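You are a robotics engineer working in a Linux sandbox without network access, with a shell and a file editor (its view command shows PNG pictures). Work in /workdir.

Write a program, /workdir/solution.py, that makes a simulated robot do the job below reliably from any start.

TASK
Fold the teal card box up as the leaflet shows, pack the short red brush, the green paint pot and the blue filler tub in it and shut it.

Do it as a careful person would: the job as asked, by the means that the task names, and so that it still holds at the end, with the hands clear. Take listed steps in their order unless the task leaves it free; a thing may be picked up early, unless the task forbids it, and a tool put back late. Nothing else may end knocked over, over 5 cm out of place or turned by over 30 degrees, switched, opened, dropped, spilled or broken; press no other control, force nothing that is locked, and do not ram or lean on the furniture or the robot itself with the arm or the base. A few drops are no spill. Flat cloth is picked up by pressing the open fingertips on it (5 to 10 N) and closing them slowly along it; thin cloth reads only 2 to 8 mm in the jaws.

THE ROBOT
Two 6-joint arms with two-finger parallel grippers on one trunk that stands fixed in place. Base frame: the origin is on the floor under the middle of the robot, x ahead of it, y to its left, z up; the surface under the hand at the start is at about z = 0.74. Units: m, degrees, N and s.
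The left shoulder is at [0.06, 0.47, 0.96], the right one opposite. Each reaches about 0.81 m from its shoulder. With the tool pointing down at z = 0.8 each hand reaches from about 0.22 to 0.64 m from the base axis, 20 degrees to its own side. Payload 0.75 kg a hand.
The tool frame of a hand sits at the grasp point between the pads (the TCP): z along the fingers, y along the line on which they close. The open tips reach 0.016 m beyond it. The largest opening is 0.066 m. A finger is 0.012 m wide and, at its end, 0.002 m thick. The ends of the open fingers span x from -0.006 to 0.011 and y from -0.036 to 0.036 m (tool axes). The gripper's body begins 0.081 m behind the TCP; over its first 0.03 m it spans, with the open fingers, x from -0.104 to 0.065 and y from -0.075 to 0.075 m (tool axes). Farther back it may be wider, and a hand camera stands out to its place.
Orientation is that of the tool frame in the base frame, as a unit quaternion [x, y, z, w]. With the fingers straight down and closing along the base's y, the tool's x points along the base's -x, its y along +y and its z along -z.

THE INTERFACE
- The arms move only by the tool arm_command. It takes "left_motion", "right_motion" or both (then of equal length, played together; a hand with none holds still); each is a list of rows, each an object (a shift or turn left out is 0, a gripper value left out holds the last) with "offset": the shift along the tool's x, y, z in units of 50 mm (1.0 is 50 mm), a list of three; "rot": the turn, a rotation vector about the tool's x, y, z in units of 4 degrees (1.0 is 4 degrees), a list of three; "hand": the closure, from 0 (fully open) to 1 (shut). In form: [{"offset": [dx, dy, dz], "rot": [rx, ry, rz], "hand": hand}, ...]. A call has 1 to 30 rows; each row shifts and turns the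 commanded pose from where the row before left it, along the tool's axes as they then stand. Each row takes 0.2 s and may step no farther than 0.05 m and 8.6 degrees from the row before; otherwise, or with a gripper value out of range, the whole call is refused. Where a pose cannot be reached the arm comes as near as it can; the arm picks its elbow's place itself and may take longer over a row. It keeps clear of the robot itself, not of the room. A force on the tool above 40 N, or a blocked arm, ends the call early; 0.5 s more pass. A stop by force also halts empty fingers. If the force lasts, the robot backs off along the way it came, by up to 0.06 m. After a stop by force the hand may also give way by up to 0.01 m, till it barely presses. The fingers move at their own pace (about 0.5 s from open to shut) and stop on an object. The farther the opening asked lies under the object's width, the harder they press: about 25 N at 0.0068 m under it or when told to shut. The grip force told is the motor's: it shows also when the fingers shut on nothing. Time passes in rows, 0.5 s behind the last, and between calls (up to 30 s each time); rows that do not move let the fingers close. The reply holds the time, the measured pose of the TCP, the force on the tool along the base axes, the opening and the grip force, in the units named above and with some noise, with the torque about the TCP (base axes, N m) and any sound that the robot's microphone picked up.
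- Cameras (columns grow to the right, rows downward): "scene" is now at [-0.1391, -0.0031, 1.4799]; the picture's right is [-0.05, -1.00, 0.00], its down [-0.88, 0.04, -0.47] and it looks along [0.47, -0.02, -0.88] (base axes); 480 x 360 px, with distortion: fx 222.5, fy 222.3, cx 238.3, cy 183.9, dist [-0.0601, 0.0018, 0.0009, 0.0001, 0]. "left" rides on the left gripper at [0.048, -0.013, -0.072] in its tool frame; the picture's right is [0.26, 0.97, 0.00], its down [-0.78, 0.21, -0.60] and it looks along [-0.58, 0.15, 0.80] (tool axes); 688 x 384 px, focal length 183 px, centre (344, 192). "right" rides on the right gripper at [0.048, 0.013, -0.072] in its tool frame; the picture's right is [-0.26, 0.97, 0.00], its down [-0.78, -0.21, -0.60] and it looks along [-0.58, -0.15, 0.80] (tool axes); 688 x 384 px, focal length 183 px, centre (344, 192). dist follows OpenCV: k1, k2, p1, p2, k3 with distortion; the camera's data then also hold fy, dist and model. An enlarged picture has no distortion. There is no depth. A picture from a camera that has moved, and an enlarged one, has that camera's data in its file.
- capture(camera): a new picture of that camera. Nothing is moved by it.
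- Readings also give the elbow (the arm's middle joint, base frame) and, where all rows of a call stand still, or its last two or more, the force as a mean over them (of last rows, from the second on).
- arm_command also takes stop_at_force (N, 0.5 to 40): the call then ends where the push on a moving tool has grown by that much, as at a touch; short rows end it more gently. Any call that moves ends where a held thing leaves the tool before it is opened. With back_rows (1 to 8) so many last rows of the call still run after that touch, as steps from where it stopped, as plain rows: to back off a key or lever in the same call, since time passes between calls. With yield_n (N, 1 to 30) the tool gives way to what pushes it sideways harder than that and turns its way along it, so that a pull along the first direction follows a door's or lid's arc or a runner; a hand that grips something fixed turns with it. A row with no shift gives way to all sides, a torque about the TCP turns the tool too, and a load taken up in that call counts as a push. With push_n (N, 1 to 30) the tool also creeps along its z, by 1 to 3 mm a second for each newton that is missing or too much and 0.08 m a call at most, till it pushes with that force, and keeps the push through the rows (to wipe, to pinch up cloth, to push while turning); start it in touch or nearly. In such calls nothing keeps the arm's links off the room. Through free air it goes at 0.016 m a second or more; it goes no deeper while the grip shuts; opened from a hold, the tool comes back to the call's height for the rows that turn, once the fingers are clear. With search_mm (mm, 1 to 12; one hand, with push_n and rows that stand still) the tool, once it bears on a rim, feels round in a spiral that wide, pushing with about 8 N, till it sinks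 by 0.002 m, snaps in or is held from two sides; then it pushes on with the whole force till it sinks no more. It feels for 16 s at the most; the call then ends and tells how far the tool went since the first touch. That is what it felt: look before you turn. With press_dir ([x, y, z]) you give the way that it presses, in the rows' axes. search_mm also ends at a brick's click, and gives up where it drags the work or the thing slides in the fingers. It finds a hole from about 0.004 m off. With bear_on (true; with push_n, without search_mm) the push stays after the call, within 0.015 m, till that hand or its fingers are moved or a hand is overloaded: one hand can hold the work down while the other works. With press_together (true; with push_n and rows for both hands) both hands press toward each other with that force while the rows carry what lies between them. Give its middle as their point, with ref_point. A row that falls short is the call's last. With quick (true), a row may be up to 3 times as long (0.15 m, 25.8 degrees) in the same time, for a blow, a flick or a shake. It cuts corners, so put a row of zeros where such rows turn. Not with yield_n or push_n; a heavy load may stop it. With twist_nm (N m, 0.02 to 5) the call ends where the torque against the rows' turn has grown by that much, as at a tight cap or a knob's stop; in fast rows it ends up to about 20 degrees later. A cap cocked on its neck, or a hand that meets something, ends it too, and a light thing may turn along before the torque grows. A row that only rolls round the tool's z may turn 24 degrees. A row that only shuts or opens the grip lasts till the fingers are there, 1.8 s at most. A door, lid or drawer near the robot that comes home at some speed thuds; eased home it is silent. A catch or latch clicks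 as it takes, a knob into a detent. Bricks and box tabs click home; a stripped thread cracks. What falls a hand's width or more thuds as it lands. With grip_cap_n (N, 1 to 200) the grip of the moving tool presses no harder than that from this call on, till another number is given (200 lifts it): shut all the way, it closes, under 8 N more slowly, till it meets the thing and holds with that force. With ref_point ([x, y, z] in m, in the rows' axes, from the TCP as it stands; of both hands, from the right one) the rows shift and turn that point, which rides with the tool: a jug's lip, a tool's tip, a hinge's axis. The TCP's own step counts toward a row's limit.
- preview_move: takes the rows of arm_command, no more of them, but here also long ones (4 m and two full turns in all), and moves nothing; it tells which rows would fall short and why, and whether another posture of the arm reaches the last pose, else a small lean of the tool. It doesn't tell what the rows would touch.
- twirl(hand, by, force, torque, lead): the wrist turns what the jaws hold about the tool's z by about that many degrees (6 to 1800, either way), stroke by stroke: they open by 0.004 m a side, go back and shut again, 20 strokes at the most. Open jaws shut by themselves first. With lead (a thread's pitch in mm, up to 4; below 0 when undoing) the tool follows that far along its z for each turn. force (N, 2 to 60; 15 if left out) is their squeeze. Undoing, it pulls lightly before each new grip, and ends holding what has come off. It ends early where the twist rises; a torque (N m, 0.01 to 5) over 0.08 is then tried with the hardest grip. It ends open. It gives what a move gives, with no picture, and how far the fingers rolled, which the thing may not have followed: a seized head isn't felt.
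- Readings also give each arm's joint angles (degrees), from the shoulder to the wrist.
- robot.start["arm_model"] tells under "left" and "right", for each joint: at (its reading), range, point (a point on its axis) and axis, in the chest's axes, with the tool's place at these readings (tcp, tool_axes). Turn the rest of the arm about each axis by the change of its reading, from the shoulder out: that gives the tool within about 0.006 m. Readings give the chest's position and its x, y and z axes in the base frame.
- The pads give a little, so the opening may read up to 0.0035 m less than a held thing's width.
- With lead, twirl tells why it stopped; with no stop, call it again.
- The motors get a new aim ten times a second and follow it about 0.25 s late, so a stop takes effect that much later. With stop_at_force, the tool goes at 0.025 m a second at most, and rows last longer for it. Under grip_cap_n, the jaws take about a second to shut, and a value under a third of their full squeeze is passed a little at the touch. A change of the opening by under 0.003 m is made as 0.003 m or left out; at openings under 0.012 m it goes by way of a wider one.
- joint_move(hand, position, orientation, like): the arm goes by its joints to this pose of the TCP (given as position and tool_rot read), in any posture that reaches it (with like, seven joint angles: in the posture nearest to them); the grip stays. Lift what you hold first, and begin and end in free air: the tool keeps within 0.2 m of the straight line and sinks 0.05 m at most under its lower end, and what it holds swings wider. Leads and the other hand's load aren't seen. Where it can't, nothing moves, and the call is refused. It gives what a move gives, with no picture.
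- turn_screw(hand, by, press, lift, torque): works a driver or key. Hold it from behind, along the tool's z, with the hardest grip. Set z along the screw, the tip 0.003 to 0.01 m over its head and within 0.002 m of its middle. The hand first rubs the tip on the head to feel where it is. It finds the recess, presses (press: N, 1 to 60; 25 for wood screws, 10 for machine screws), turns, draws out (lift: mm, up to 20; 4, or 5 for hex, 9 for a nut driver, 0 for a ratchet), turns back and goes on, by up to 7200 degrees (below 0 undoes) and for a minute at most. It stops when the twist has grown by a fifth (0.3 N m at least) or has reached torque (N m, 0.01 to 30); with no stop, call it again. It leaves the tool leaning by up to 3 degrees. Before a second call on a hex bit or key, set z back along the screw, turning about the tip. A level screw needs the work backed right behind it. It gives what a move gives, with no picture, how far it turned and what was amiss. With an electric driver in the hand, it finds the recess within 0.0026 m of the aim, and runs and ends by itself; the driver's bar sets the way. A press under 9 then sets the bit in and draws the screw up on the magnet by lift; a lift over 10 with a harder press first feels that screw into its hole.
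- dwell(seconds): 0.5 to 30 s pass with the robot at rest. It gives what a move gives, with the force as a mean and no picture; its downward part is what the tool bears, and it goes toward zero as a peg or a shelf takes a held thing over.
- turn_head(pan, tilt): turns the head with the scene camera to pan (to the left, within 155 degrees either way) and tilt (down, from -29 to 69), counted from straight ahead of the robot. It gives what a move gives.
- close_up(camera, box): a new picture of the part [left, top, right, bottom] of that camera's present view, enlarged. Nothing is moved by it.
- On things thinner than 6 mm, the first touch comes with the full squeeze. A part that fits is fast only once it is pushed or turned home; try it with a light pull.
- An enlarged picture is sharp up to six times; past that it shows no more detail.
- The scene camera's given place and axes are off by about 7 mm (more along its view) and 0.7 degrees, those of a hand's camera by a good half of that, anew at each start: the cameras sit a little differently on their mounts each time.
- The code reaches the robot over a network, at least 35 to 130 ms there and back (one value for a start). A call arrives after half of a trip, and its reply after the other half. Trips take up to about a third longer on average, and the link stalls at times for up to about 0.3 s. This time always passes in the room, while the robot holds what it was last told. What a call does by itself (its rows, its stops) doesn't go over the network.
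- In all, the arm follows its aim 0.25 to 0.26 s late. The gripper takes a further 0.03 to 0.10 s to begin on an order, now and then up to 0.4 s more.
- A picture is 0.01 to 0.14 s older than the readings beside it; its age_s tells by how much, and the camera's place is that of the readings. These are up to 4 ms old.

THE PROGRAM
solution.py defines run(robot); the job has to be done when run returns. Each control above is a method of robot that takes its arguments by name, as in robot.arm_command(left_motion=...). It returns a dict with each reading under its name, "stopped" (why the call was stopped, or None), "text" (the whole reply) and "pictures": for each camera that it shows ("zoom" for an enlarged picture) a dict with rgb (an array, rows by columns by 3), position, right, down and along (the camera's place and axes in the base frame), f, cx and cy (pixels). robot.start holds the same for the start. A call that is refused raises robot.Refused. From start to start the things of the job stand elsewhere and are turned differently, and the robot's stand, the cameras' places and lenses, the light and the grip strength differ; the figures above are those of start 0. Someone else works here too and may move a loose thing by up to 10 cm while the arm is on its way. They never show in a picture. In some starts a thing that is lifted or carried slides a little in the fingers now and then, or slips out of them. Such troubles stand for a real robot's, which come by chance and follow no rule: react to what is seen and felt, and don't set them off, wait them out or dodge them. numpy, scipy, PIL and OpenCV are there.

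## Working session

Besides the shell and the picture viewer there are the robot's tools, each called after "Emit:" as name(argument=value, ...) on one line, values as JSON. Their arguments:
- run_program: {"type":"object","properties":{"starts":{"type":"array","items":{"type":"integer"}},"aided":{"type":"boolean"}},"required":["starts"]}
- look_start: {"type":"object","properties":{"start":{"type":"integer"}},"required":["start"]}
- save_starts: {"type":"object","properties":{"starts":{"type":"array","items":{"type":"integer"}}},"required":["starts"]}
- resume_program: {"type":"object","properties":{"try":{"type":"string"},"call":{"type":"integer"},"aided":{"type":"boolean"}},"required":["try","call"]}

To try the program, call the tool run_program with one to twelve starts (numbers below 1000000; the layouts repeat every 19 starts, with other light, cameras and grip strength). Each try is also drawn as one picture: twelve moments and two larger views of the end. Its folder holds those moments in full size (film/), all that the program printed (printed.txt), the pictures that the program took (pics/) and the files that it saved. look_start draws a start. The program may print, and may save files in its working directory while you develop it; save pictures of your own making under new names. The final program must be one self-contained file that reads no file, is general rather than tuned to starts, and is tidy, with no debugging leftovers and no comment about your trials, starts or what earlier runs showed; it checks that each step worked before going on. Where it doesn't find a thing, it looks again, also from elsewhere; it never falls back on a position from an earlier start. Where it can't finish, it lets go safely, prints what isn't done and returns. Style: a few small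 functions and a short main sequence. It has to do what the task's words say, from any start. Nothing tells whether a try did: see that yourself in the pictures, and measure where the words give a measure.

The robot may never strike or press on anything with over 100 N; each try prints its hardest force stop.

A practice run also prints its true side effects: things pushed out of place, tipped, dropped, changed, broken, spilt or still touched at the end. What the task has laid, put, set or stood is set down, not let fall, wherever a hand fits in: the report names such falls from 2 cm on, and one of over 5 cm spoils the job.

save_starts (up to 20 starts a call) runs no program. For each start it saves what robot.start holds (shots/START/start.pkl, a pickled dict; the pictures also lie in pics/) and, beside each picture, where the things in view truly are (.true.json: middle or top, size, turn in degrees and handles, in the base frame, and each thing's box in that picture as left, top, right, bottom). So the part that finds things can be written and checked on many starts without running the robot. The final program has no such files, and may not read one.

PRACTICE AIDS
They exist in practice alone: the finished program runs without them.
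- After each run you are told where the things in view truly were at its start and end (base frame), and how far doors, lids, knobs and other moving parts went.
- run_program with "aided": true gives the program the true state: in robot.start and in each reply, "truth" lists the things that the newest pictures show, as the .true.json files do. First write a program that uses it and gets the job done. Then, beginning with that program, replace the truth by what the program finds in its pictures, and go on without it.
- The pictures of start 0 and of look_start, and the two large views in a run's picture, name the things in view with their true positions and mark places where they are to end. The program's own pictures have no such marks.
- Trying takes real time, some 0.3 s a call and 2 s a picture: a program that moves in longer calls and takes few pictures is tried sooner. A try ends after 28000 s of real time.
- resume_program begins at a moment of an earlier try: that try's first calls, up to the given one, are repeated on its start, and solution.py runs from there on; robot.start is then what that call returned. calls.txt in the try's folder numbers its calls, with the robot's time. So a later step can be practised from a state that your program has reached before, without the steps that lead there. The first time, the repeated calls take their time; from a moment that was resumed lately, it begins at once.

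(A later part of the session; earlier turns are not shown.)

Emit:
run_program(starts=[79,81,85,76,80,64,65,67,68,69], aided=true)

```text
start 79: the program ran to its end; ended at 132 s after 75 calls; force stops 0; side effects: none; picture: runs/061_start79/film.png
truly, at the start (base frame, m): teal card box middle [0.482, -0.206, 0.741], turned 152.0 degrees; short red brush middle [0.455, 0.165, 0.748], turned 23.0 degrees; teal card box inside top [0.481, -0.207, 0.743], turned 152.0 degrees; green paint pot middle [0.558, 0.084, 0.757], turned 127.0 degrees; blue filler tub middle [0.55, 0.297, 0.754], turned -21.0 degrees; teal card box right side middle [0.385, -0.155, 0.741], turned to 0.0 degrees (shut 90.0, open 0.0); teal card box right front ear middle [0.437, -0.056, 0.741], turned to -0.0 degrees (shut 90.0, open 0.0); teal card box right back ear middle [0.335, -0.252, 0.741], turned to 0.0 degrees (shut 90.0, open 0.0); teal card box front wall middle [0.533, -0.109, 0.741], turned to -0.0 degrees (shut 90.0, open 0.0); teal card box back wall middle [0.431, -0.303, 0.741], turned to -0.0 degrees (shut 90.0, open 0.0); teal card box wall top middle [0.545, -0.086, 0.741], turned to -0.0 degrees (shut 90.0, open 0.0); teal card box right lid wing middle [0.293, -0.351, 0.741], turned to 0.0 degrees (shut 90.0, open 0.0); teal card box inner wall middle [0.556, -0.064, 0.741], turned to 0.0 degrees (shut 90.0, open 0.0); teal card box lid middle [0.383, -0.395, 0.741], turned to 0.0 degrees (shut 90.0, open 0.0); teal card box left side middle [0.578, -0.257, 0.741], turned to 0.0 degrees (shut 90.0, open 0.0); leaflet middle [0.743, 0.087, 0.873], turned -82.0 degrees
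truly, at the end (base frame, m): teal card box middle [0.46, -0.096, 0.742], turned 149.0 degrees; short red brush middle [0.432, 0.255, 0.748], turned 2.0 degrees; teal card box inside top [0.459, -0.097, 0.743], turned 149.0 degrees; green paint pot middle [0.342, 0.256, 0.757], turned 127.0 degrees; blue filler tub middle [0.55, 0.297, 0.754], turned -21.0 degrees; teal card box lid flap middle [0.299, -0.364, 0.742], turned to 0.6 degrees (shut 90.0, open 0.0); teal card box lid middle [0.35, -0.279, 0.741], turned to 0.0 degrees (shut 90.0, open 0.0); teal card box left lid wing middle [0.434, -0.332, 0.742], turned to 0.6 degrees (shut 90.0, open 0.0); teal card box right lid wing middle [0.263, -0.23, 0.742], turned to 0.5 degrees (shut 90.0, open 0.0); teal card box back wall middle [0.404, -0.19, 0.742], turned to -0.0 degrees (shut 90.0, open 0.0); teal card box left back ear middle [0.497, -0.245, 0.742], turned to 0.1 degrees (shut 90.0, open 0.0); teal card box right back ear middle [0.311, -0.133, 0.742], turned to 0.0 degrees (shut 90.0, open 0.0); teal card box left side middle [0.554, -0.152, 0.742], turned to 0.1 degrees (shut 90.0, open 0.0); teal card box right front ear middle [0.424, 0.056, 0.742], turned to 0.1 degrees (shut 90.0, open 0.0); teal card box right side middle [0.366, -0.04, 0.742], turned to 0.1 degrees (shut 90.0, open 0.0)
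truly, parts that move: teal card box right side turns from 90 (shut) to 0 (open) degrees: 0 at the start, 0 to 0.1 on the way, 0.1 at the end; teal card box right front ear turns from 90 (shut) to 0 (open) degrees: -0 at the start, -0 to 0.1 on the way, 0.1 at the end; teal card box right back ear turns from 90 (shut) to 0 (open) degrees: 0 at the start, 0 to 0 on the way, 0 at the end; teal card box front wall turns from 90 (shut) to 0 (open) degrees: -0 at the start, -0 to -0 on the way, 0 at the end; teal card box back wall turns from 90 (shut) to 0 (open) degrees: -0 at the start, -0.1 to -0 on the way, -0 at the end; teal card box wall top turns from 90 (shut) to 0 (open) degrees: -0 at the start, -0 to -0 on the way, -0 at the end; teal card box right lid wing turns from 90 (shut) to 0 (open) degrees: 0 at the start, 0 to 0.5 on the way, 0.5 at the end; teal card box inner wall turns from 90 (shut) to 0 (open) degrees: 0 at the start, 0 to 0 on the way, 0 at the end

start 81: the program ran to its end; ended at 1150 s after 519 calls; force stops 0; side effects: none; picture: runs/061_start81/film.png
truly, at the start (base frame, m): teal card box middle [0.285, -0.249, 0.741], turned 161.0 degrees; short red brush middle [0.331, 0.039, 0.748], turned 95.0 degrees; teal card box inside top [0.285, -0.25, 0.743], turned 161.0 degrees; green paint pot middle [0.342, 0.218, 0.757], turned 57.0 degrees; blue filler tub middle [0.415, 0.049, 0.754], turned 125.0 degrees; teal card box left side middle [0.388, -0.284, 0.741], turned to 0.0 degrees (shut 90.0, open 0.0); teal card box left front ear middle [0.425, -0.179, 0.741], turned to -0.0 degrees (shut 90.0, open 0.0); teal card box left back ear middle [0.353, -0.387, 0.741], turned to 0.0 degrees (shut 90.0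, open 0.0); teal card box front wall middle [0.321, -0.145, 0.741], turned to -0.0 degrees (shut 90.0, open 0.0); teal card box back wall middle [0.25, -0.352, 0.741], turned to -0.0 degrees (shut 90.0, open 0.0); teal card box wall top middle [0.329, -0.121, 0.741], turned to -0.0 degrees (shut 90.0, open 0.0); teal card box inner wall middle [0.338, -0.097, 0.741], turned to 0.0 degrees (shut 90.0, open 0.0); teal card box left lid wing middle [0.308, -0.485, 0.741], turned to 0.0 degrees (shut 90.0, open 0.0); teal card box right front ear middle [0.219, -0.107, 0.741], turned to -0.0 degrees (shut 90.0, open 0.0); teal card box lid middle [0.216, -0.45, 0.741], turned to 0.0 degrees (shut 90.0, open 0.0); leaflet middle [0.576, -0.53, 0.873], turned 90.0 degrees
truly, at the end (base frame, m): teal card box middle [0.348, 0.018, 0.742], turned 180.0 degrees; short red brush middle [0.374, 0.258, 0.748], turned 179.0 degrees; teal card box inside top [0.348, 0.016, 0.743], turned 180.0 degrees; green paint pot middle [0.276, 0.259, 0.757], turned 57.0 degrees; blue filler tub middle [0.473, 0.257, 0.754], turned 125.0 degrees; teal card box lid flap middle [0.348, -0.27, 0.798], turned to 86.1 degrees (shut 90.0, open 0.0); teal card box right lid wing middle [0.258, -0.193, 0.776], turned to 62.6 degrees (shut 90.0, open 0.0); teal card box lid middle [0.348, -0.193, 0.761], turned to 14.2 degrees (shut 90.0, open 0.0); teal card box left lid wing middle [0.439, -0.193, 0.776], turned to 60.6 degrees (shut 90.0, open 0.0); leaflet middle [0.597, -0.529, 0.873], turned 85.0 degrees; teal card box wall top middle [0.349, 0.101, 0.787], turned to 83.9 degrees (shut 90.0, open 0.0); teal card box front wall middle [0.349, 0.104, 0.764], turned to 89.4 degrees (shut 90.0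, open 0.0); teal card box right front ear middle [0.29, 0.101, 0.764], turned to 89.6 degrees (shut 90.0, open 0.0); teal card box inner wall middle [0.348, 0.097, 0.765], turned to 95.1 degrees (shut 90.0, open 0.0); teal card box left front ear middle [0.406, 0.101, 0.764], turned to 89.6 degrees (shut 90.0, open 0.0); teal card box back wall middle [0.348, -0.092, 0.742], turned to -0.8 degrees (shut 90.0, open 0.0)
truly, parts that move: teal card box left side turns from 90 (shut) to 0 (open) degrees: 0 at the start, 0 to 157.6 on the way, 90 at the end; teal card box left front ear turns from 90 (shut) to 0 (open) degrees: -0 at the start, -68.2 to 148.7 on the way, 89.6 at the end; teal card box left back ear turns from 90 (shut) to 0 (open) degrees: 0 at the start, -68.1 to 152.3 on the way, 89.3 at the end; teal card box front wall turns from 90 (shut) to 0 (open) degrees: -0 at the start, -0.1 to 90.5 on the way, 89.4 at the end; teal card box back wall turns from 90 (shut) to 0 (open) degrees: -0 at the start, -1.3 to 0.3 on the way, -0.8 at the end; teal card box wall top turns from 90 (shut) to 0 (open) degrees: -0 at the start, -0 to 98.4 on the way, 83.9 at the end; teal card box inner wall turns from 90 (shut) to 0 (open) degrees: 0 at the start, 0 to 100.7 on the way, 95.1 at the end; teal card box left lid wing turns from 90 (shut) to 0 (open) degrees: 0 at the start, 0 to 117.4 on the way, 60.6 at the end

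start 85: the program ran to its end; ended at 1114 s after 517 calls; force stops 2, the hardest at 40 N; side effects: none; picture: runs/061_start85/film.png
truly, at the start (base frame, m): teal card box middle [0.323, -0.25, 0.741], turned 159.0 degrees; short red brush middle [0.339, 0.183, 0.748], turned -23.0 degrees; teal card box inside top [0.323, -0.251, 0.743], turned 159.0 degrees; green paint pot middle [0.348, 0.07, 0.757], turned -71.0 degrees; blue filler tub middle [0.343, -0.007, 0.754], turned -70.0 degrees; teal card box left side middle [0.425, -0.289, 0.741], turned to 0.0 degrees (shut 90.0, open 0.0); teal card box left front ear middle [0.465, -0.184, 0.741], turned to -0.0 degrees (shut 90.0, open 0.0); teal card box front wall middle [0.362, -0.147, 0.741], turned to -0.0 degrees (shut 90.0, open 0.0); teal card box left back ear middle [0.386, -0.39, 0.741], turned to 0.0 degrees (shut 90.0, open 0.0); teal card box wall top middle [0.372, -0.123, 0.741], turned to -0.0 degrees (shut 90.0, open 0.0); teal card box back wall middle [0.284, -0.352, 0.741], turned to -0.0 degrees (shut 90.0, open 0.0); teal card box inner wall middle [0.381, -0.1, 0.741], turned to 0.0 degrees (shut 90.0, open 0.0); teal card box right side middle [0.221, -0.21, 0.741], turned to 0.0 degrees (shut 90.0, open 0.0); teal card box right front ear middle [0.261, -0.106, 0.741], turned to -0.0 degrees (shut 90.0, open 0.0); teal card box left lid wing middle [0.339, -0.487, 0.741], turned to 0.0 degrees (shut 90.0, open 0.0); leaflet middle [0.592, -0.037, 0.873], turned -91.0 degrees
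truly, at the end (base frame, m): teal card box middle [0.336, -0.009, 0.741], turned 171.0 degrees; short red brush middle [0.33, -0.05, 0.751], turned -9.0 degrees; teal card box inside top [0.336, -0.01, 0.743], turned 171.0 degrees; green paint pot middle [0.303, 0.014, 0.76], turned -101.0 degrees; leaflet middle [0.579, -0.53, 0.873], turned 89.0 degrees; teal card box back wall middle [0.323, -0.094, 0.764], turned to 90.5 degrees (shut 90.0, open 0.0); teal card box wall top middle [0.349, 0.074, 0.787], turned to 82.6 degrees (shut 90.0, open 0.0); teal card box front wall middle [0.349, 0.077, 0.764], turned to 89.4 degrees (shut 90.0, open 0.0); teal card box inner wall middle [0.348, 0.07, 0.765], turned to 96.4 degrees (shut 90.0, open 0.0); teal card box lid flap middle [0.348, 0.067, 0.762], turned to 88.9 degrees (shut 90.0, open 0.0); teal card box lid middle [0.336, -0.013, 0.784], turned to 91.5 degrees (shut 90.0, open 0.0); teal card box left lid wing middle [0.418, -0.023, 0.766], turned to 87.5 degrees (shut 90.0, open 0.0)
truly, parts that move: teal card box left side turns from 90 (shut) to 0 (open) degrees: 0 at the start, 0 to 147.4 on the way, 89.3 at the end; teal card box left front ear turns from 90 (shut) to 0 (open) degrees: -0 at the start, -31.4 to 146.9 on the way, 89.6 at the end; teal card box front wall turns from 90 (shut) to 0 (open) degrees: -0 at the start, -0.1 to 90.6 on the way, 89.4 at the end; teal card box left back ear turns from 90 (shut) to 0 (open) degrees: 0 at the start, -31.3 to 148.9 on the way, 90 at the end; teal card box wall top turns from 90 (shut) to 0 (open) degrees: -0 at the start, -0 to 98.3 on the way, 82.6 at the end; teal card box back wall turns from 90 (shut) to 0 (open) degrees: -0 at the start,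 -0.4 to 90.6 on the way, 90.5 at the end; teal card box inner wall turns from 90 (shut) to 0 (open) degrees: 0 at the start, 0 to 108.2 on the way, 96.4 at the end; teal card box right side turns from 90 (shut) to 0 (open) degrees: 0 at the start, 0 to 147.3 on the way, 88.9 at the end

start 76: the program ran to its end; ended at 996 s after 467 calls; force stops 1, the hardest at 40 N; side effects: none; picture: runs/061_start76/film.png
truly, at the start (base frame, m): teal card box middle [0.324, -0.05, 0.741], turned -160.0 degrees; short red brush middle [0.38, 0.311, 0.748], turned -38.0 degrees; teal card box inside top [0.325, -0.051, 0.743], turned -160.0 degrees; green paint pot middle [0.413, 0.16, 0.757], turned 0.0 degrees; blue filler tub middle [0.491, 0.271, 0.754], turned 42.0 degrees; teal card box right side middle [0.222, -0.087, 0.741], turned to 0.0 degrees (shut 90.0, open 0.0); teal card box front wall middle [0.287, 0.053, 0.742], turned to 0.0 degrees (shut 90.0, open 0.0); teal card box back wall middle [0.362, -0.152, 0.741], turned to 0.0 degrees (shut 90.0, open 0.0); teal card box right front ear middle [0.183, 0.018, 0.742], turned to 0.0 degrees (shut 90.0, open 0.0); teal card box wall top middle [0.278, 0.077, 0.742], turned to -0.0 degrees (shut 90.0, open 0.0); teal card box right back ear middle [0.259, -0.189, 0.741], turned to 0.0 degrees (shut 90.0, open 0.0); teal card box left side middle [0.427, -0.012, 0.741], turned to 0.0 degrees (shut 90.0, open 0.0); teal card box left front ear middle [0.388, 0.093, 0.742], turned to -0.0 degrees (shut 90.0, open 0.0); teal card box inner wall middle [0.269, 0.101, 0.742], turned to -0.0 degrees (shut 90.0, open 0.0); teal card box left back ear middle [0.464, -0.114, 0.742], turned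 to 0.0 degrees (shut 90.0, open 0.0); teal card box lid middle [0.398, -0.25, 0.742], turned to 0.0 degrees (shut 90.0, open 0.0)
truly, at the end (base frame, m): teal card box middle [0.353, 0.01, 0.741], turned 168.0 degrees; green paint pot middle [0.322, 0.033, 0.76], turned -13.0 degrees; leaflet middle [0.626, -0.38, 0.873], turned 90.0 degrees; teal card box wall top middle [0.371, 0.091, 0.787], turned to 82.0 degrees (shut 90.0, open 0.0); teal card box front wall middle [0.371, 0.095, 0.764], turned to 89.4 degrees (shut 90.0, open 0.0); teal card box inner wall middle [0.37, 0.088, 0.765], turned to 97.0 degrees (shut 90.0, open 0.0); teal card box back wall middle [0.335, -0.075, 0.764], turned to 90.5 degrees (shut 90.0, open 0.0); teal card box lid flap middle [0.369, 0.084, 0.766], turned to 90.2 degrees (shut 90.0, open 0.0); teal card box right back ear middle [0.276, -0.059, 0.764], turned to 90.0 degrees (shut 90.0, open 0.0); teal card box right side middle [0.268, 0.028, 0.764], turned to 89.1 degrees (shut 90.0, open 0.0); teal card box right lid wing middle [0.272, 0.025, 0.768], turned to 87.5 degrees (shut 90.0, open 0.0)
truly, parts that move: teal card box right side turns from 90 (shut) to 0 (open) degrees: 0 at the start, 0 to 149.5 on the way, 89.1 at the end; teal card box front wall turns from 90 (shut) to 0 (open) degrees: 0 at the start, 0 to 90.6 on the way, 89.4 at the end; teal card box back wall turns from 90 (shut) to 0 (open) degrees: 0 at the start, -0.6 to 90.6 on the way, 90.5 at the end; teal card box right front ear turns from 90 (shut) to 0 (open) degrees: 0 at the start, -40.4 to 148.6 on the way, 89.6 at the end; teal card box wall top turns from 90 (shut) to 0 (open) degrees: -0 at the start, -0 to 98.5 on the way, 82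 at the end; teal card box right back ear turns from 90 (shut) to 0 (open) degrees: 0 at the start, -40.4 to 149.2 on the way, 90 at the end; teal card box left side turns from 90 (shut) to 0 (open) degrees: 0 at the start, 0 to 147.3 on the way, 89.1 at the end; teal card box left front ear turns from 90 (shut) to 0 (open) degrees: -0 at the start, -30.9 to 147 on the way, 89.6 at the end

start 80: the program ran to its end; ended at 909 s after 432 calls; force stops 0; side effects: none; picture: runs/061_start80/film.png
truly, at the start (base frame, m): teal card box middle [0.339, -0.049, 0.741], turned 148.0 degrees; short red brush middle [0.298, 0.301, 0.748], turned -28.0 degrees; teal card box inside top [0.338, -0.05, 0.743], turned 148.0 degrees; green paint pot middle [0.284, 0.169, 0.757], turned 60.0 degrees; blue filler tub middle [0.436, 0.267, 0.754], turned -103.0 degrees; teal card box right side middle [0.247, 0.01, 0.741], turned to 0.0 degrees (shut 90.0, open 0.0); teal card box right front ear middle [0.307, 0.104, 0.741], turned to -0.0 degrees (shut 90.0, open 0.0); teal card box front wall middle [0.397, 0.044, 0.741], turned to -0.0 degrees (shut 90.0, open 0.0); teal card box right back ear middle [0.189, -0.082, 0.741], turned to 0.0 degrees (shut 90.0, open 0.0); teal card box back wall middle [0.281, -0.141, 0.741], turned to -0.0 degrees (shut 90.0, open 0.0); teal card box wall top middle [0.411, 0.066, 0.741], turned to -0.0 degrees (shut 90.0, open 0.0); teal card box inner wall middle [0.425, 0.087, 0.741], turned to 0.0 degrees (shut 90.0, open 0.0); teal card box left side middle [0.431, -0.107, 0.741], turned to 0.0 degrees (shut 90.0, open 0.0); teal card box left front ear middle [0.491, -0.013, 0.741], turned to -0.0 degrees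 (shut 90.0, open 0.0); teal card box left back ear middle [0.373, -0.199, 0.741], turned to 0.0 degrees (shut 90.0, open 0.0); teal card box right lid wing middle [0.139, -0.178, 0.741], turned to 0.0 degrees (shut 90.0, open 0.0)
truly, at the end (base frame, m): teal card box middle [0.357, -0.003, 0.741], turned 174.0 degrees; green paint pot middle [0.32, 0.014, 0.76], turned 50.0 degrees; leaflet middle [0.626, -0.33, 0.873], turned 90.0 degrees; teal card box back wall middle [0.347, -0.089, 0.764], turned to 90.2 degrees (shut 90.0, open 0.0); teal card box wall top middle [0.366, 0.08, 0.787], turned to 82.8 degrees (shut 90.0, open 0.0); teal card box right back ear middle [0.286, -0.079, 0.764], turned to 89.7 degrees (shut 90.0, open 0.0); teal card box front wall middle [0.366, 0.083, 0.764], turned to 89.4 degrees (shut 90.0, open 0.0); teal card box inner wall middle [0.366, 0.076, 0.765], turned to 96.2 degrees (shut 90.0, open 0.0); teal card box lid flap middle [0.365, 0.073, 0.766], turned to 89.7 degrees (shut 90.0, open 0.0); teal card box lid middle [0.356, -0.008, 0.785], turned to 90.6 degrees (shut 90.0, open 0.0)
truly, parts that move: teal card box right side turns from 90 (shut) to 0 (open) degrees: 0 at the start, 0 to 151.5 on the way, 89.9 at the end; teal card box right front ear turns from 90 (shut) to 0 (open) degrees: -0 at the start, -47.9 to 149.4 on the way, 89.6 at the end; teal card box front wall turns from 90 (shut) to 0 (open) degrees: -0 at the start, -0.1 to 90.5 on the way, 89.4 at the end; teal card box right back ear turns from 90 (shut) to 0 (open) degrees: 0 at the start, -47.9 to 150.3 on the way, 89.7 at the end; teal card box back wall turns from 90 (shut) to 0 (open) degrees: -0 at the start, -0.6 to 90.6 on the way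, 90.2 at the end; teal card box wall top turns from 90 (shut) to 0 (open) degrees: -0 at the start, -0 to 98.4 on the way, 82.8 at the end; teal card box inner wall turns from 90 (shut) to 0 (open) degrees: 0 at the start, 0 to 107.2 on the way, 96.2 at the end; teal card box left side turns from 90 (shut) to 0 (open) degrees: 0 at the start, 0 to 146.9 on the way, 89.2 at the end

start 64: the program ran to its end; ended at 1093 s after 524 calls; force stops 1, the hardest at 40 N; side effects: none; picture: runs/061_start64/film.png
truly, at the start (base frame, m): teal card box middle [0.323, -0.21, 0.741], turned -164.0 degrees; short red brush middle [0.359, 0.228, 0.748], turned 42.0 degrees; teal card box inside top [0.324, -0.211, 0.743], turned -164.0 degrees; green paint pot middle [0.399, 0.072, 0.757], turned 161.0 degrees; blue filler tub middle [0.319, 0.057, 0.754], turned -85.0 degrees; teal card box left side middle [0.428, -0.18, 0.741], turned to 0.0 degrees (shut 90.0, open 0.0); teal card box front wall middle [0.294, -0.104, 0.741], turned to -0.0 degrees (shut 90.0, open 0.0); teal card box back wall middle [0.353, -0.315, 0.741], turned to -0.0 degrees (shut 90.0, open 0.0); teal card box left front ear middle [0.398, -0.073, 0.741], turned to -0.0 degrees (shut 90.0, open 0.0); teal card box left back ear middle [0.457, -0.285, 0.741], turned to 0.0 degrees (shut 90.0, open 0.0); teal card box wall top middle [0.287, -0.079, 0.741], turned to -0.0 degrees (shut 90.0, open 0.0); teal card box right side middle [0.218, -0.239, 0.741], turned to 0.0 degrees (shut 90.0, open 0.0); teal card box inner wall middle [0.28, -0.055, 0.741], turned to 0.0 degrees (shut 90.0, open 0.0); teal card box right back ear middle [0.247, -0.343, 0.741], turned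 to 0.0 degrees (shut 90.0, open 0.0); teal card box lid middle [0.38, -0.415, 0.741], turned to 0.0 degrees (shut 90.0, open 0.0); teal card box left lid wing middle [0.477, -0.391, 0.741], turned to 0.0 degrees (shut 90.0, open 0.0)
truly, at the end (base frame, m): teal card box middle [0.332, 0.036, 0.741], turned -179.0 degrees; short red brush middle [0.331, -0.008, 0.751], turned 1.0 degrees; teal card box inside top [0.332, 0.034, 0.743], turned -179.0 degrees; green paint pot middle [0.298, 0.051, 0.76], turned 162.0 degrees; blue filler tub middle [0.364, 0.051, 0.757], turned -84.0 degrees; teal card box wall top middle [0.33, 0.119, 0.787], turned to 81.8 degrees (shut 90.0, open 0.0); teal card box front wall middle [0.33, 0.122, 0.764], turned to 89.4 degrees (shut 90.0, open 0.0); teal card box inner wall middle [0.33, 0.115, 0.765], turned to 97.2 degrees (shut 90.0, open 0.0); teal card box lid flap middle [0.33, 0.112, 0.767], turned to 90.5 degrees (shut 90.0, open 0.0); leaflet middle [0.626, -0.48, 0.873], turned 90.0 degrees; teal card box back wall middle [0.334, -0.051, 0.764], turned to 90.5 degrees (shut 90.0, open 0.0); teal card box right back ear middle [0.273, -0.049, 0.764], turned to 90.0 degrees (shut 90.0, open 0.0); teal card box lid middle [0.332, 0.031, 0.786], turned to 89.8 degrees (shut 90.0, open 0.0); teal card box right lid wing middle [0.249, 0.032, 0.769], turned to 87.5 degrees (shut 90.0, open 0.0); teal card box right side middle [0.245, 0.033, 0.764], turned to 89.1 degrees (shut 90.0, open 0.0); teal card box left lid wing middle [0.415, 0.036, 0.769], turned to 87.4 degrees (shut 90.0, open 0.0)
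truly, parts that move: teal card box left side turns from 90 (shut) to 0 (open) degrees: 0 at the start, 0 to 147.2 on the way, 89.1 at the end; teal card box front wall turns from 90 (shut) to 0 (open) degrees: -0 at the start, -0.1 to 90.6 on the way, 89.4 at the end; teal card box back wall turns from 90 (shut) to 0 (open) degrees: -0 at the start, -0.2 to 90.6 on the way, 90.5 at the end; teal card box left front ear turns from 90 (shut) to 0 (open) degrees: -0 at the start, -30.5 to 144.5 on the way, 89.6 at the end; teal card box left back ear turns from 90 (shut) to 0 (open) degrees: 0 at the start, -30.5 to 150.7 on the way, 90 at the end; teal card box wall top turns from 90 (shut) to 0 (open) degrees: -0 at the start, -0 to 98.6 on the way, 81.8 at the end; teal card box right side turns from 90 (shut) to 0 (open) degrees: 0 at the start, 0 to 146.8 on the way, 89.1 at the end; teal card box inner wall turns from 90 (shut) to 0 (open) degrees: 0 at the start, 0 to 107.3 on the way, 97.2 at the end

start 65: the program ran to its end; ended at 1024 s after 472 calls; force stops 0; side effects: none; picture: runs/061_start65/film.png
truly, at the start (base frame, m): teal card box middle [0.401, -0.11, 0.741], turned 158.0 degrees; short red brush middle [0.446, 0.276, 0.748], turned 110.0 degrees; teal card box inside top [0.401, -0.112, 0.743], turned 158.0 degrees; green paint pot middle [0.55, 0.143, 0.757], turned -6.0 degrees; blue filler tub middle [0.322, 0.141, 0.754], turned 46.0 degrees; teal card box right side middle [0.3, -0.07, 0.741], turned to 0.0 degrees (shut 90.0, open 0.0); teal card box right front ear middle [0.342, 0.034, 0.741], turned to -0.0 degrees (shut 90.0, open 0.0); teal card box front wall middle [0.442, -0.009, 0.741],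 turned to -0.0 degrees (shut 90.0, open 0.0); teal card box right back ear middle [0.26, -0.171, 0.741], turned to 0.0 degrees (shut 90.0, open 0.0); teal card box back wall middle [0.361, -0.212, 0.741], turned to -0.0 degrees (shut 90.0, open 0.0); teal card box wall top middle [0.452, 0.015, 0.741], turned to -0.0 degrees (shut 90.0, open 0.0); teal card box inner wall middle [0.461, 0.039, 0.741], turned to 0.0 degrees (shut 90.0, open 0.0); teal card box left side middle [0.503, -0.151, 0.741], turned to 0.0 degrees (shut 90.0, open 0.0); teal card box left front ear middle [0.544, -0.047, 0.741], turned to -0.0 degrees (shut 90.0, open 0.0); teal card box left back ear middle [0.462, -0.252, 0.741], turned to 0.0 degrees (shut 90.0, open 0.0); teal card box right lid wing middle [0.229, -0.274, 0.741], turned to 0.0 degrees (shut 90.0, open 0.0)
truly, at the end (base frame, m): teal card box middle [0.348, 0.014, 0.741], turned 172.0 degrees; short red brush middle [0.341, -0.029, 0.751], turned 173.0 degrees; teal card box inside top [0.348, 0.012, 0.743], turned 172.0 degrees; green paint pot middle [0.315, 0.037, 0.76], turned -15.0 degrees; blue filler tub middle [0.383, 0.028, 0.757], turned 38.0 degrees; teal card box wall top middle [0.36, 0.097, 0.787], turned to 83.3 degrees (shut 90.0, open 0.0); teal card box front wall middle [0.36, 0.1, 0.764], turned to 89.4 degrees (shut 90.0, open 0.0); teal card box inner wall middle [0.359, 0.093, 0.765], turned to 95.8 degrees (shut 90.0, open 0.0); teal card box lid flap middle [0.359, 0.09, 0.765], turned to 89.8 degrees (shut 90.0, open 0.0); teal card box back wall middle [0.336, -0.072, 0.764], turned to 90.5 degrees (shut 90.0, open 0.0); leaflet middle [0.676, -0.38, 0.873], turned 90.0 degrees; teal card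 box right back ear middle [0.276, -0.06, 0.764], turned to 90.3 degrees (shut 90.0, open 0.0); teal card box right side middle [0.262, 0.026, 0.764], turned to 89.2 degrees (shut 90.0, open 0.0); teal card box right lid wing middle [0.266, 0.023, 0.768], turned to 87.5 degrees (shut 90.0, open 0.0); teal card box lid middle [0.348, 0.009, 0.785], turned to 90.6 degrees (shut 90.0, open 0.0)
truly, parts that move: teal card box right side turns from 90 (shut) to 0 (open) degrees: 0 at the start, 0 to 144.3 on the way, 89.2 at the end; teal card box right front ear turns from 90 (shut) to 0 (open) degrees: -0 at the start, -23 to 146.4 on the way, 89.6 at the end; teal card box front wall turns from 90 (shut) to 0 (open) degrees: -0 at the start, -0 to 90.2 on the way, 89.4 at the end; teal card box right back ear turns from 90 (shut) to 0 (open) degrees: 0 at the start, -23 to 148.8 on the way, 90.3 at the end; teal card box back wall turns from 90 (shut) to 0 (open) degrees: -0 at the start, -0.4 to 90.6 on the way, 90.5 at the end; teal card box wall top turns from 90 (shut) to 0 (open) degrees: -0 at the start, -0 to 98 on the way, 83.3 at the end; teal card box inner wall turns from 90 (shut) to 0 (open) degrees: 0 at the start, 0 to 108.7 on the way, 95.8 at the end; teal card box left side turns from 90 (shut) to 0 (open) degrees: 0 at the start, 0 to 149.8 on the way, 89.2 at the end

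start 67: the program ran to its end; ended at 970 s after 462 calls; force stops 0; side effects: none; picture: runs/061_start67/film.png
truly, at the start (base frame, m): teal card box middle [0.355, -0.221, 0.741], turned -177.0 degrees; short red brush middle [0.45, 0.161, 0.748], turned 87.0 degrees; teal card box inside top [0.355, -0.222, 0.743], turned -177.0 degrees; green paint pot middle [0.294, 0.062, 0.757], turned 168.0 degrees; blue filler tub middle [0.485, 0.038, 0.754], turned -136.0 degrees; teal card box inner wall middle [0.346, -0.06, 0.741], turned to 0.0 degrees (shut 90.0, open 0.0); teal card box wall top middle [0.347, -0.086, 0.741], turned to -0.0 degrees (shut 90.0, open 0.0); teal card box right front ear middle [0.24, -0.115, 0.741], turned to -0.0 degrees (shut 90.0, open 0.0); teal card box front wall middle [0.349, -0.111, 0.741], turned to -0.0 degrees (shut 90.0, open 0.0); teal card box left front ear middle [0.457, -0.103, 0.741], turned to -0.0 degrees (shut 90.0, open 0.0); teal card box right side middle [0.246, -0.226, 0.741], turned to 0.0 degrees (shut 90.0, open 0.0); teal card box right back ear middle [0.252, -0.335, 0.741], turned to 0.0 degrees (shut 90.0, open 0.0); teal card box left side middle [0.464, -0.215, 0.741], turned to 0.0 degrees (shut 90.0, open 0.0); teal card box back wall middle [0.36, -0.33, 0.741], turned to -0.0 degrees (shut 90.0, open 0.0); leaflet middle [0.714, 0.002, 0.873], turned -95.0 degrees; teal card box left back ear middle [0.469, -0.323, 0.741], turned to 0.0 degrees (shut 90.0, open 0.0)
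truly, at the end (base frame, m): teal card box middle [0.364, 0.006, 0.741], turned 169.0 degrees; green paint pot middle [0.328, 0.029, 0.76], turned 169.0 degrees; blue filler tub middle [0.399, 0.015, 0.757], turned -147.0 degrees; teal card box wall top middle [0.379, 0.088, 0.787], turned to 82.2 degrees (shut 90.0, open 0.0); teal card box front wall middle [0.38, 0.092, 0.764], turned to 89.4 degrees (shut 90.0, open 0.0); teal card box back wall middle [0.348, -0.079, 0.764], turned to 90.5 degrees (shut 90.0, open 0.0); teal card box inner wall middle [0.379, 0.085, 0.765], turned to 96.8 degrees (shut 90.0, open 0.0); teal card box lid flap middle [0.378, 0.081, 0.762], turned to 88.6 degrees (shut 90.0, open 0.0); teal card box right back ear middle [0.288, -0.064, 0.764], turned to 90.0 degrees (shut 90.0, open 0.0); leaflet middle [0.676, -0.48, 0.873], turned 90.0 degrees; teal card box right side middle [0.279, 0.022, 0.764], turned to 89.9 degrees (shut 90.0, open 0.0); teal card box right lid wing middle [0.282, 0.019, 0.766], turned to 87.6 degrees (shut 90.0, open 0.0)
truly, parts that move: teal card box inner wall turns from 90 (shut) to 0 (open) degrees: 0 at the start, 0 to 109.2 on the way, 96.8 at the end; teal card box wall top turns from 90 (shut) to 0 (open) degrees: -0 at the start, -0 to 98.4 on the way, 82.2 at the end; teal card box right front ear turns from 90 (shut) to 0 (open) degrees: -0 at the start, -53.1 to 150.3 on the way, 89.6 at the end; teal card box front wall turns from 90 (shut) to 0 (open) degrees: -0 at the start, -0.1 to 90.7 on the way, 89.4 at the end; teal card box left front ear turns from 90 (shut) to 0 (open) degrees: -0 at the start, -49.4 to 147.9 on the way, 89.6 at the end; teal card box right side turns from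 90 (shut) to 0 (open) degrees: 0 at the start, 0 to 152.9 on the way, 89.9 at the end; teal card box right back ear turns from 90 (shut) to 0 (open) degrees: 0 at the start, -53 to 150.3 on the way, 90 at the end; teal card box left side turns from 90 (shut) to 0 (open) degrees: 0 at the start, 0 to 152.1 on the way, 89.6 at the end

start 68: the program ran to its end; ended at 959 s after 451 calls; force stops 0; side effects: none; picture: runs/061_start68/film.png
truly, at the start (base frame, m): teal card box middle [0.326, -0.176, 0.741], turned -176.0 degrees; short red brush middle [0.307, 0.168, 0.748], turned -147.0 degrees; teal card box inside top [0.326, -0.177, 0.743], turned -176.0 degrees; green paint pot middle [0.398, 0.083, 0.757], turned 74.0 degrees; blue filler tub middle [0.35, 0.255, 0.754], turned -4.0 degrees; teal card box front wall middle [0.317, -0.067, 0.741], turned to -0.0 degrees (shut 90.0, open 0.0); teal card box wall top middle [0.315, -0.041, 0.741], turned to -0.0 degrees (shut 90.0, open 0.0); teal card box left side middle [0.434, -0.167, 0.741], turned to 0.0 degrees (shut 90.0, open 0.0); teal card box right side middle [0.217, -0.184, 0.741], turned to 0.0 degrees (shut 90.0, open 0.0); teal card box inner wall middle [0.313, -0.015, 0.741], turned to 0.0 degrees (shut 90.0, open 0.0); teal card box left front ear middle [0.426, -0.056, 0.741], turned to -0.0 degrees (shut 90.0, open 0.0); teal card box right front ear middle [0.208, -0.072, 0.741], turned to -0.0 degrees (shut 90.0, open 0.0); teal card box back wall middle [0.334, -0.284, 0.741], turned to -0.0 degrees (shut 90.0, open 0.0); teal card box left back ear middle [0.442, -0.276, 0.741], turned to 0.0 degrees (shut 90.0, open 0.0); teal card box right back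 ear middle [0.225, -0.292, 0.741], turned to 0.0 degrees (shut 90.0, open 0.0); leaflet middle [0.621, 0.101, 0.873], turned -85.0 degrees
truly, at the end (base frame, m): teal card box middle [0.346, 0.004, 0.741], turned 170.0 degrees; teal card box inside top [0.346, 0.002, 0.743], turned 170.0 degrees; green paint pot middle [0.313, 0.026, 0.76], turned 64.0 degrees; leaflet middle [0.626, -0.43, 0.873], turned 90.0 degrees; teal card box wall top middle [0.36, 0.086, 0.787], turned to 84.2 degrees (shut 90.0, open 0.0); teal card box front wall middle [0.36, 0.09, 0.764], turned to 89.4 degrees (shut 90.0, open 0.0); teal card box back wall middle [0.331, -0.081, 0.764], turned to 90.5 degrees (shut 90.0, open 0.0); teal card box inner wall middle [0.359, 0.083, 0.765], turned to 94.8 degrees (shut 90.0, open 0.0); teal card box lid flap middle [0.359, 0.079, 0.767], turned to 90.2 degrees (shut 90.0, open 0.0); teal card box right back ear middle [0.271, -0.068, 0.764], turned to 90.0 degrees (shut 90.0, open 0.0); teal card box right side middle [0.26, 0.019, 0.764], turned to 89.1 degrees (shut 90.0, open 0.0); teal card box right lid wing middle [0.264, 0.016, 0.768], turned to 87.5 degrees (shut 90.0, open 0.0)
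truly, parts that move: teal card box front wall turns from 90 (shut) to 0 (open) degrees: -0 at the start, -0.1 to 90.5 on the way, 89.4 at the end; teal card box wall top turns from 90 (shut) to 0 (open) degrees: -0 at the start, -0 to 98.3 on the way, 84.2 at the end; teal card box left side turns from 90 (shut) to 0 (open) degrees: 0 at the start, 0 to 150.6 on the way, 89.2 at the end; teal card box right side turns from 90 (shut) to 0 (open) degrees: 0 at the start, 0 to 149.6 on the way, 89.1 at the end; teal card box inner wall turns from 90 (shut) to 0 (open) degrees: 0 at the start, 0 to 98.1 on the way, 94.8 at the end; teal card box left front ear turns from 90 (shut) to 0 (open) degrees: -0 at the start, -43.9 to 144.2 on the way, 89.6 at the end; teal card box right front ear turns from 90 (shut) to 0 (open) degrees: -0 at the start, -40.7 to 150.2 on the way, 89.6 at the end; teal card box back wall turns from 90 (shut) to 0 (open) degrees: -0 at the start, -0.5 to 90.6 on the way, 90.5 at the end

start 69: the program ran to its end; ended at 979 s after 469 calls; force stops 0; side effects: none; picture: runs/061_start69/film.png
truly, at the start (base frame, m): teal card box middle [0.364, -0.127, 0.741], turned 154.0 degrees; short red brush middle [0.439, 0.121, 0.748], turned -178.0 degrees; teal card box inside top [0.363, -0.129, 0.743], turned 154.0 degrees; green paint pot middle [0.318, 0.134, 0.757], turned 29.0 degrees; blue filler tub middle [0.498, 0.192, 0.754], turned -92.0 degrees; teal card box right side middle [0.266, -0.079, 0.741], turned to 0.0 degrees (shut 90.0, open 0.0); teal card box back wall middle [0.316, -0.225, 0.741], turned to -0.0 degrees (shut 90.0, open 0.0); teal card box front wall middle [0.412, -0.029, 0.741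], turned to -0.0 degrees (shut 90.0, open 0.0); teal card box right back ear middle [0.219, -0.177, 0.741], turned to 0.0 degrees (shut 90.0, open 0.0); teal card box left side middle [0.462, -0.175, 0.741], turned to 0.0 degrees (shut 90.0, open 0.0); teal card box wall top middle [0.423, -0.005, 0.741], turned to -0.0 degrees (shut 90.0, open 0.0); teal card box right front ear middle [0.315, 0.021, 0.741], turned to -0.0 degrees (shut 90.0, open 0.0); teal card box left back ear middle [0.415, -0.272, 0.741], turned to 0.0 degrees (shut 90.0, open 0.0); teal card box inner wall middle [0.434, 0.017, 0.741], turned to 0.0 degrees (shut 90.0, open 0.0); teal card box left front ear middle [0.511, -0.074, 0.741], turned to -0.0 degrees (shut 90.0, open 0.0); teal card box lid middle [0.271, -0.319, 0.741], turned to 0.0 degrees (shut 90.0, open 0.0)
truly, at the end (base frame, m): teal card box middle [0.365, -0.009, 0.741], turned 168.0 degrees; green paint pot middle [0.329, 0.014, 0.76], turned 19.0 degrees; leaflet middle [0.626, -0.48, 0.873], turned 90.0 degrees; teal card box back wall middle [0.348, -0.094, 0.764], turned to 90.5 degrees (shut 90.0, open 0.0); teal card box right back ear middle [0.288, -0.078, 0.764], turned to 90.0 degrees (shut 90.0, open 0.0); teal card box wall top middle [0.382, 0.072, 0.787], turned to 81.2 degrees (shut 90.0, open 0.0); teal card box front wall middle [0.383, 0.076, 0.764], turned to 89.4 degrees (shut 90.0, open 0.0); teal card box inner wall middle [0.381, 0.069, 0.765], turned to 97.8 degrees (shut 90.0, open 0.0); teal card box lid flap middle [0.381, 0.065, 0.762], turned to 88.6 degrees (shut 90.0, open 0.0); teal card box lid middle [0.364, -0.014, 0.783], turned to 91.8 degrees (shut 90.0, open 0.0); teal card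 box left lid wing middle [0.446, -0.028, 0.766], turned to 87.6 degrees (shut 90.0, open 0.0)
truly, parts that move: teal card box right side turns from 90 (shut) to 0 (open) degrees: 0 at the start, 0 to 146.6 on the way, 88.7 at the end; teal card box back wall turns from 90 (shut) to 0 (open) degrees: -0 at the start, -0.5 to 90.6 on the way, 90.5 at the end; teal card box front wall turns from 90 (shut) to 0 (open) degrees: -0 at the start, -0 to 90.1 on the way, 89.4 at the end; teal card box right back ear turns from 90 (shut) to 0 (open) degrees: 0 at the start, -27.9 to 149.4 on the way, 90 at the end; teal card box left side turns from 90 (shut) to 0 (open) degrees: 0 at the start, 0 to 145.6 on the way, 89.4 at the end; teal card box wall top turns from 90 (shut) to 0 (open) degrees: -0 at the start, -0 to 98.1 on the way, 81.2 at the end; teal card box right front ear turns from 90 (shut) to 0 (open) degrees: -0 at the start, -27.9 to 145.8 on the way, 89.6 at the end; teal card box left back ear turns from 90 (shut) to 0 (open) degrees: 0 at the start, -26.6 to 152 on the way, 90 at the end
```

```bash
cd /workdir && sed -i 's/\\|^correction"/\\|^correction\\|^recentred\\|aside t\\|~~~\\|^end t"/; s/cut -c1-150/cut -c1-110/' sm && ./sm 061 | sed -E 's/\(([0-9]+)\.[0-9]\) /:/g; s/ [fn][FB]=-[0-9]+\(-[0-9]+\)//g' | cut -c1-330
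```

```text
#### runs/061_start64
1: 2: 3:fS=89(88);  4(216.9)
    STOPPED 152 stopped in row 10 (left hand): the force on the tool passed its limit at 40 N (the readings are fr
    folding the near side up: a move fell short: stopped in row 10 (left hand): the force on the tool passed its l nS=9(12) nF=0(0) nB=5(0);
    folding the near side up: the fingertip slips off the edge nS=41(43) nF=1(0) nB=3(0); nS=87(87);  5:fF=83(85) nF=83(88);  6:F=48(48);  7:F=86(89);  8:fB=92(89) nB=92(88);  9:fW=62(59);  10:nW=54(59);  11:FL=85(85);  12:B=42(42);  13: 14: 15: 16(996.8)
    [504] look err [1.1 1.7 0.1] moved [ 7.6 14.4  2.3]
    [507] look err [1.2 1.7 0.1] moved [-4.5 18.3  7. ]
    [511] look err [ 1.2  1.5 -0. ] moved [-4.6 22.4  4.7]
    [523] look err [ 1.6  0.8 -0.2] moved [ 1.1 20.6  2. ] L=105(90) B=91(90);
    ALL DONE box [332.   35.5  -0.3] [-0.  -0.1  1.3] F=89 T=82 I=97 B=90 L=90 FL=90 fS=89? fF=90 fB=90 fW=87? nS= 
#### runs/061_start65
1: 2(33.7)
    [44] find err red brush [ 17.2 -48.9]
    [68] look err [-0.1 -0.1 -0. ] moved [16.9 -0.  -4.8] 3:fS=89(89);  4:nS=85(86);  5:fF=86(87) nF=84(86);  6:F=48(48);  7:F=87(89);  8:fB=91(90) nB=89(88);  9:fW=62(60);  10:nW=57(61);  11:FL=85(86);  12:B=42(42);  13: 14: 15: 16:L=96(91) B=89(90);
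    ALL DONE box [348.1  13.8  -0.4] [-0.   0.2 -7.9] F=89 T=83 I=96 B=90 L=91? FL=90 fS=89? fF=90 fB=90 fW=88? nS 
#### runs/061_start67
1: 2(32.0)
    hand sees red brush None yaw -93.9 nod 13.8
    hand sees red brush None yaw -93.5 nod 13.7 3:fS=91(90);  4:nS=90(91);  5:fF=84(87) nF=84(89);  6:F=48(48);  7:F=86(90);  8:fB=92(89) nB=91(89);  9:fW=60(61);  10:nW=60(62);  11:FL=84(85);  12:B=42(42);  13: 14: 15: 16:L=93(92) B=90(90);
    ALL DONE box [363.7   6.2  -0.3] [ -0.1   0.2 -10.7] F=89 T=82 I=97 B=90 L=92? FL=89 fS=90? fF=90 fB=90 fW=88? 
#### runs/061_start68
1: 2: 3:fS=90(89);  4:nS=88(89);  5:fF=83(85) nF=85(89);  6:F=46(48);  7:F=86(89);  8:fB=91(89) nB=91(89);  9:fW=60(60);  10:nW=57(60);  11:FL=85(86);  12:B=43(42);  13: 14: 15: 16:L=94(90) B=90(90);
    ALL DONE box [345.5   4.1  -0.3] [-0.   0.2 -9.7] F=89 T=84 I=95 B=90 L=90? FL=90 fS=89? fF=90 fB=90 fW=88? nS 
#### runs/061_start69
1: 2(32.4)
    [71] look err [ 0.3  0.1 -0.1] moved [16.6 -0.9 -4.8] 3:fS=87(86);  4:nS=86(87);  5:fF=84(85) nF=84(86);  6:F=46(47);  7:F=89(89);  8:fB=90(90) nB=88(88);  9:fW=63(61);  10:nW=57(61);  11:FL=81(84);  12:B=43(42);  13: 14: 15: 16:L=94(92) B=90(90);
    ALL DONE box [365.3  -9.4  -0.3] [ -0.
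    0.1 -11.6] F=89 T=81 I=98 B=90 L=92 FL=89 fS=89? fF=90 fB=90 fW=88?  
#### runs/061_start76
1: 2: 3:fS=88(88);  4(195.3)
    STOPPED 133 stopped in row 10 (left hand): the force on the tool passed its limit at 40 N (the readings are fr
    folding the near side up: a move fell short: stopped in row 10 (left hand): the force on the tool passed its l nS=8(7) nF=0(0) nB=3(0); nS=89(89);  5:fF=84(86) nF=84(88);  6:F=46(48);  7:F=86(89);  8:fB=90(88) nB=91(88);  9:fW=63(60);  10:nW=62(63);  11:FL=86(86);  12:B=42(42);  13: 14: 15: 16:L=93(90) B=90(90);
    ALL DONE box [353.1   9.7  -0.3] [ -0.
    0.2 -12. ] F=89 T=82 I=97 B=90 L=90? FL=90 fS=89? fF=90 fB=90 fW=88? 
#### runs/061_start79
1: 2(36.7)
    [53] look err [-0.3  0.3  0.1] moved [ 20.6 -15.   -3.2]
    laying the blank ready: the left hand cannot reach [525.   8. 745.]
    laying the blank ready: the left hand cannot reach [525.   9. 745.]
    laying the blank ready: the left hand cannot reach [525.   8. 745.]
    <run_path>.Trouble: laying the blank ready
    
#### runs/061_start80
1: 2: 3:fS=88(87);  4:nS=89(90);  5:fF=85(87) nF=86(88);  6:F=47(47);  7:F=90(89);  8:fB=91(90) nB=89(89);  9:fW=66(62);  10:nW=57(62);  11:FL=81(85);  12:B=43(42);  13: 14: 15: 16:L=92(91) B=91(90);
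    ALL DONE box [356.7  -3.1  -0.3] [-0.1  0.  -6.4] F=89 T=83 I=96 B=90 L=91 FL=90 fS=89? fF=90 fB=91 fW=88? nS= 
#### runs/061_start81
1: 2: 3:fS=94(93);  4(272.1)
    [153] look err [ 0.7  1.2 -0.2] moved [-17.7   3.
    2.3] nS=88(90);  5:fF=86(88) nF=83(86);  6:F=46(47);  7:F=88(90);  8:fB=91(90) nB=92(92);  9:fW=6(0); fW=12(1); fW=63(61);  10:nW=60(63);  11:FL=82(86);  12:B=8(-0); B=9(-1); B=9(-1);
    <run_path>.Trouble: raising the back wall
    
#### runs/061_start85
1: 2(34.8)
    [59] look err [0.7 0.8 0. ] moved [-16.8 -16.2   4.7] 3(166.2)
    STOPPED 108 stopped in row 6 (left hand): the force on the tool passed its limit at 40 N (the readings are fro
    folding the far side up: a move fell short: stopped in row 6 (left hand): the force on the tool passed its lim fS=1(0) fF=-3(0) fB=-5(0);
    STOPPED 123 stopped in row 6 (left hand): the force on the tool passed its limit at 40 N (the readings are fro
    folding the far side up: a move fell short: stopped in row 6 (left hand): the force on the tool passed its lim fS=0(2) fF=-1(0) fB=-5(0); fS=89(88);  4:nS=86(88);  5:fF=85(87) nF=83(87);  6:F=48(49);  7:F=86(89);  8:fB=90(88) nB=92(89);  9:fW=63(61);  10:nW=60(62);  11:FL=85(86);  12:B=42(42);  13: 14: 15: 16:L=106(92) B=90(
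    ALL DONE box [336.   -8.6  -0.3] [-0.1  0.2 -8.6] F=89 T=83 I=96 B=90 L=92 FL=89 fS=89? fF=90 fB=90 fW=88? nS= 
```

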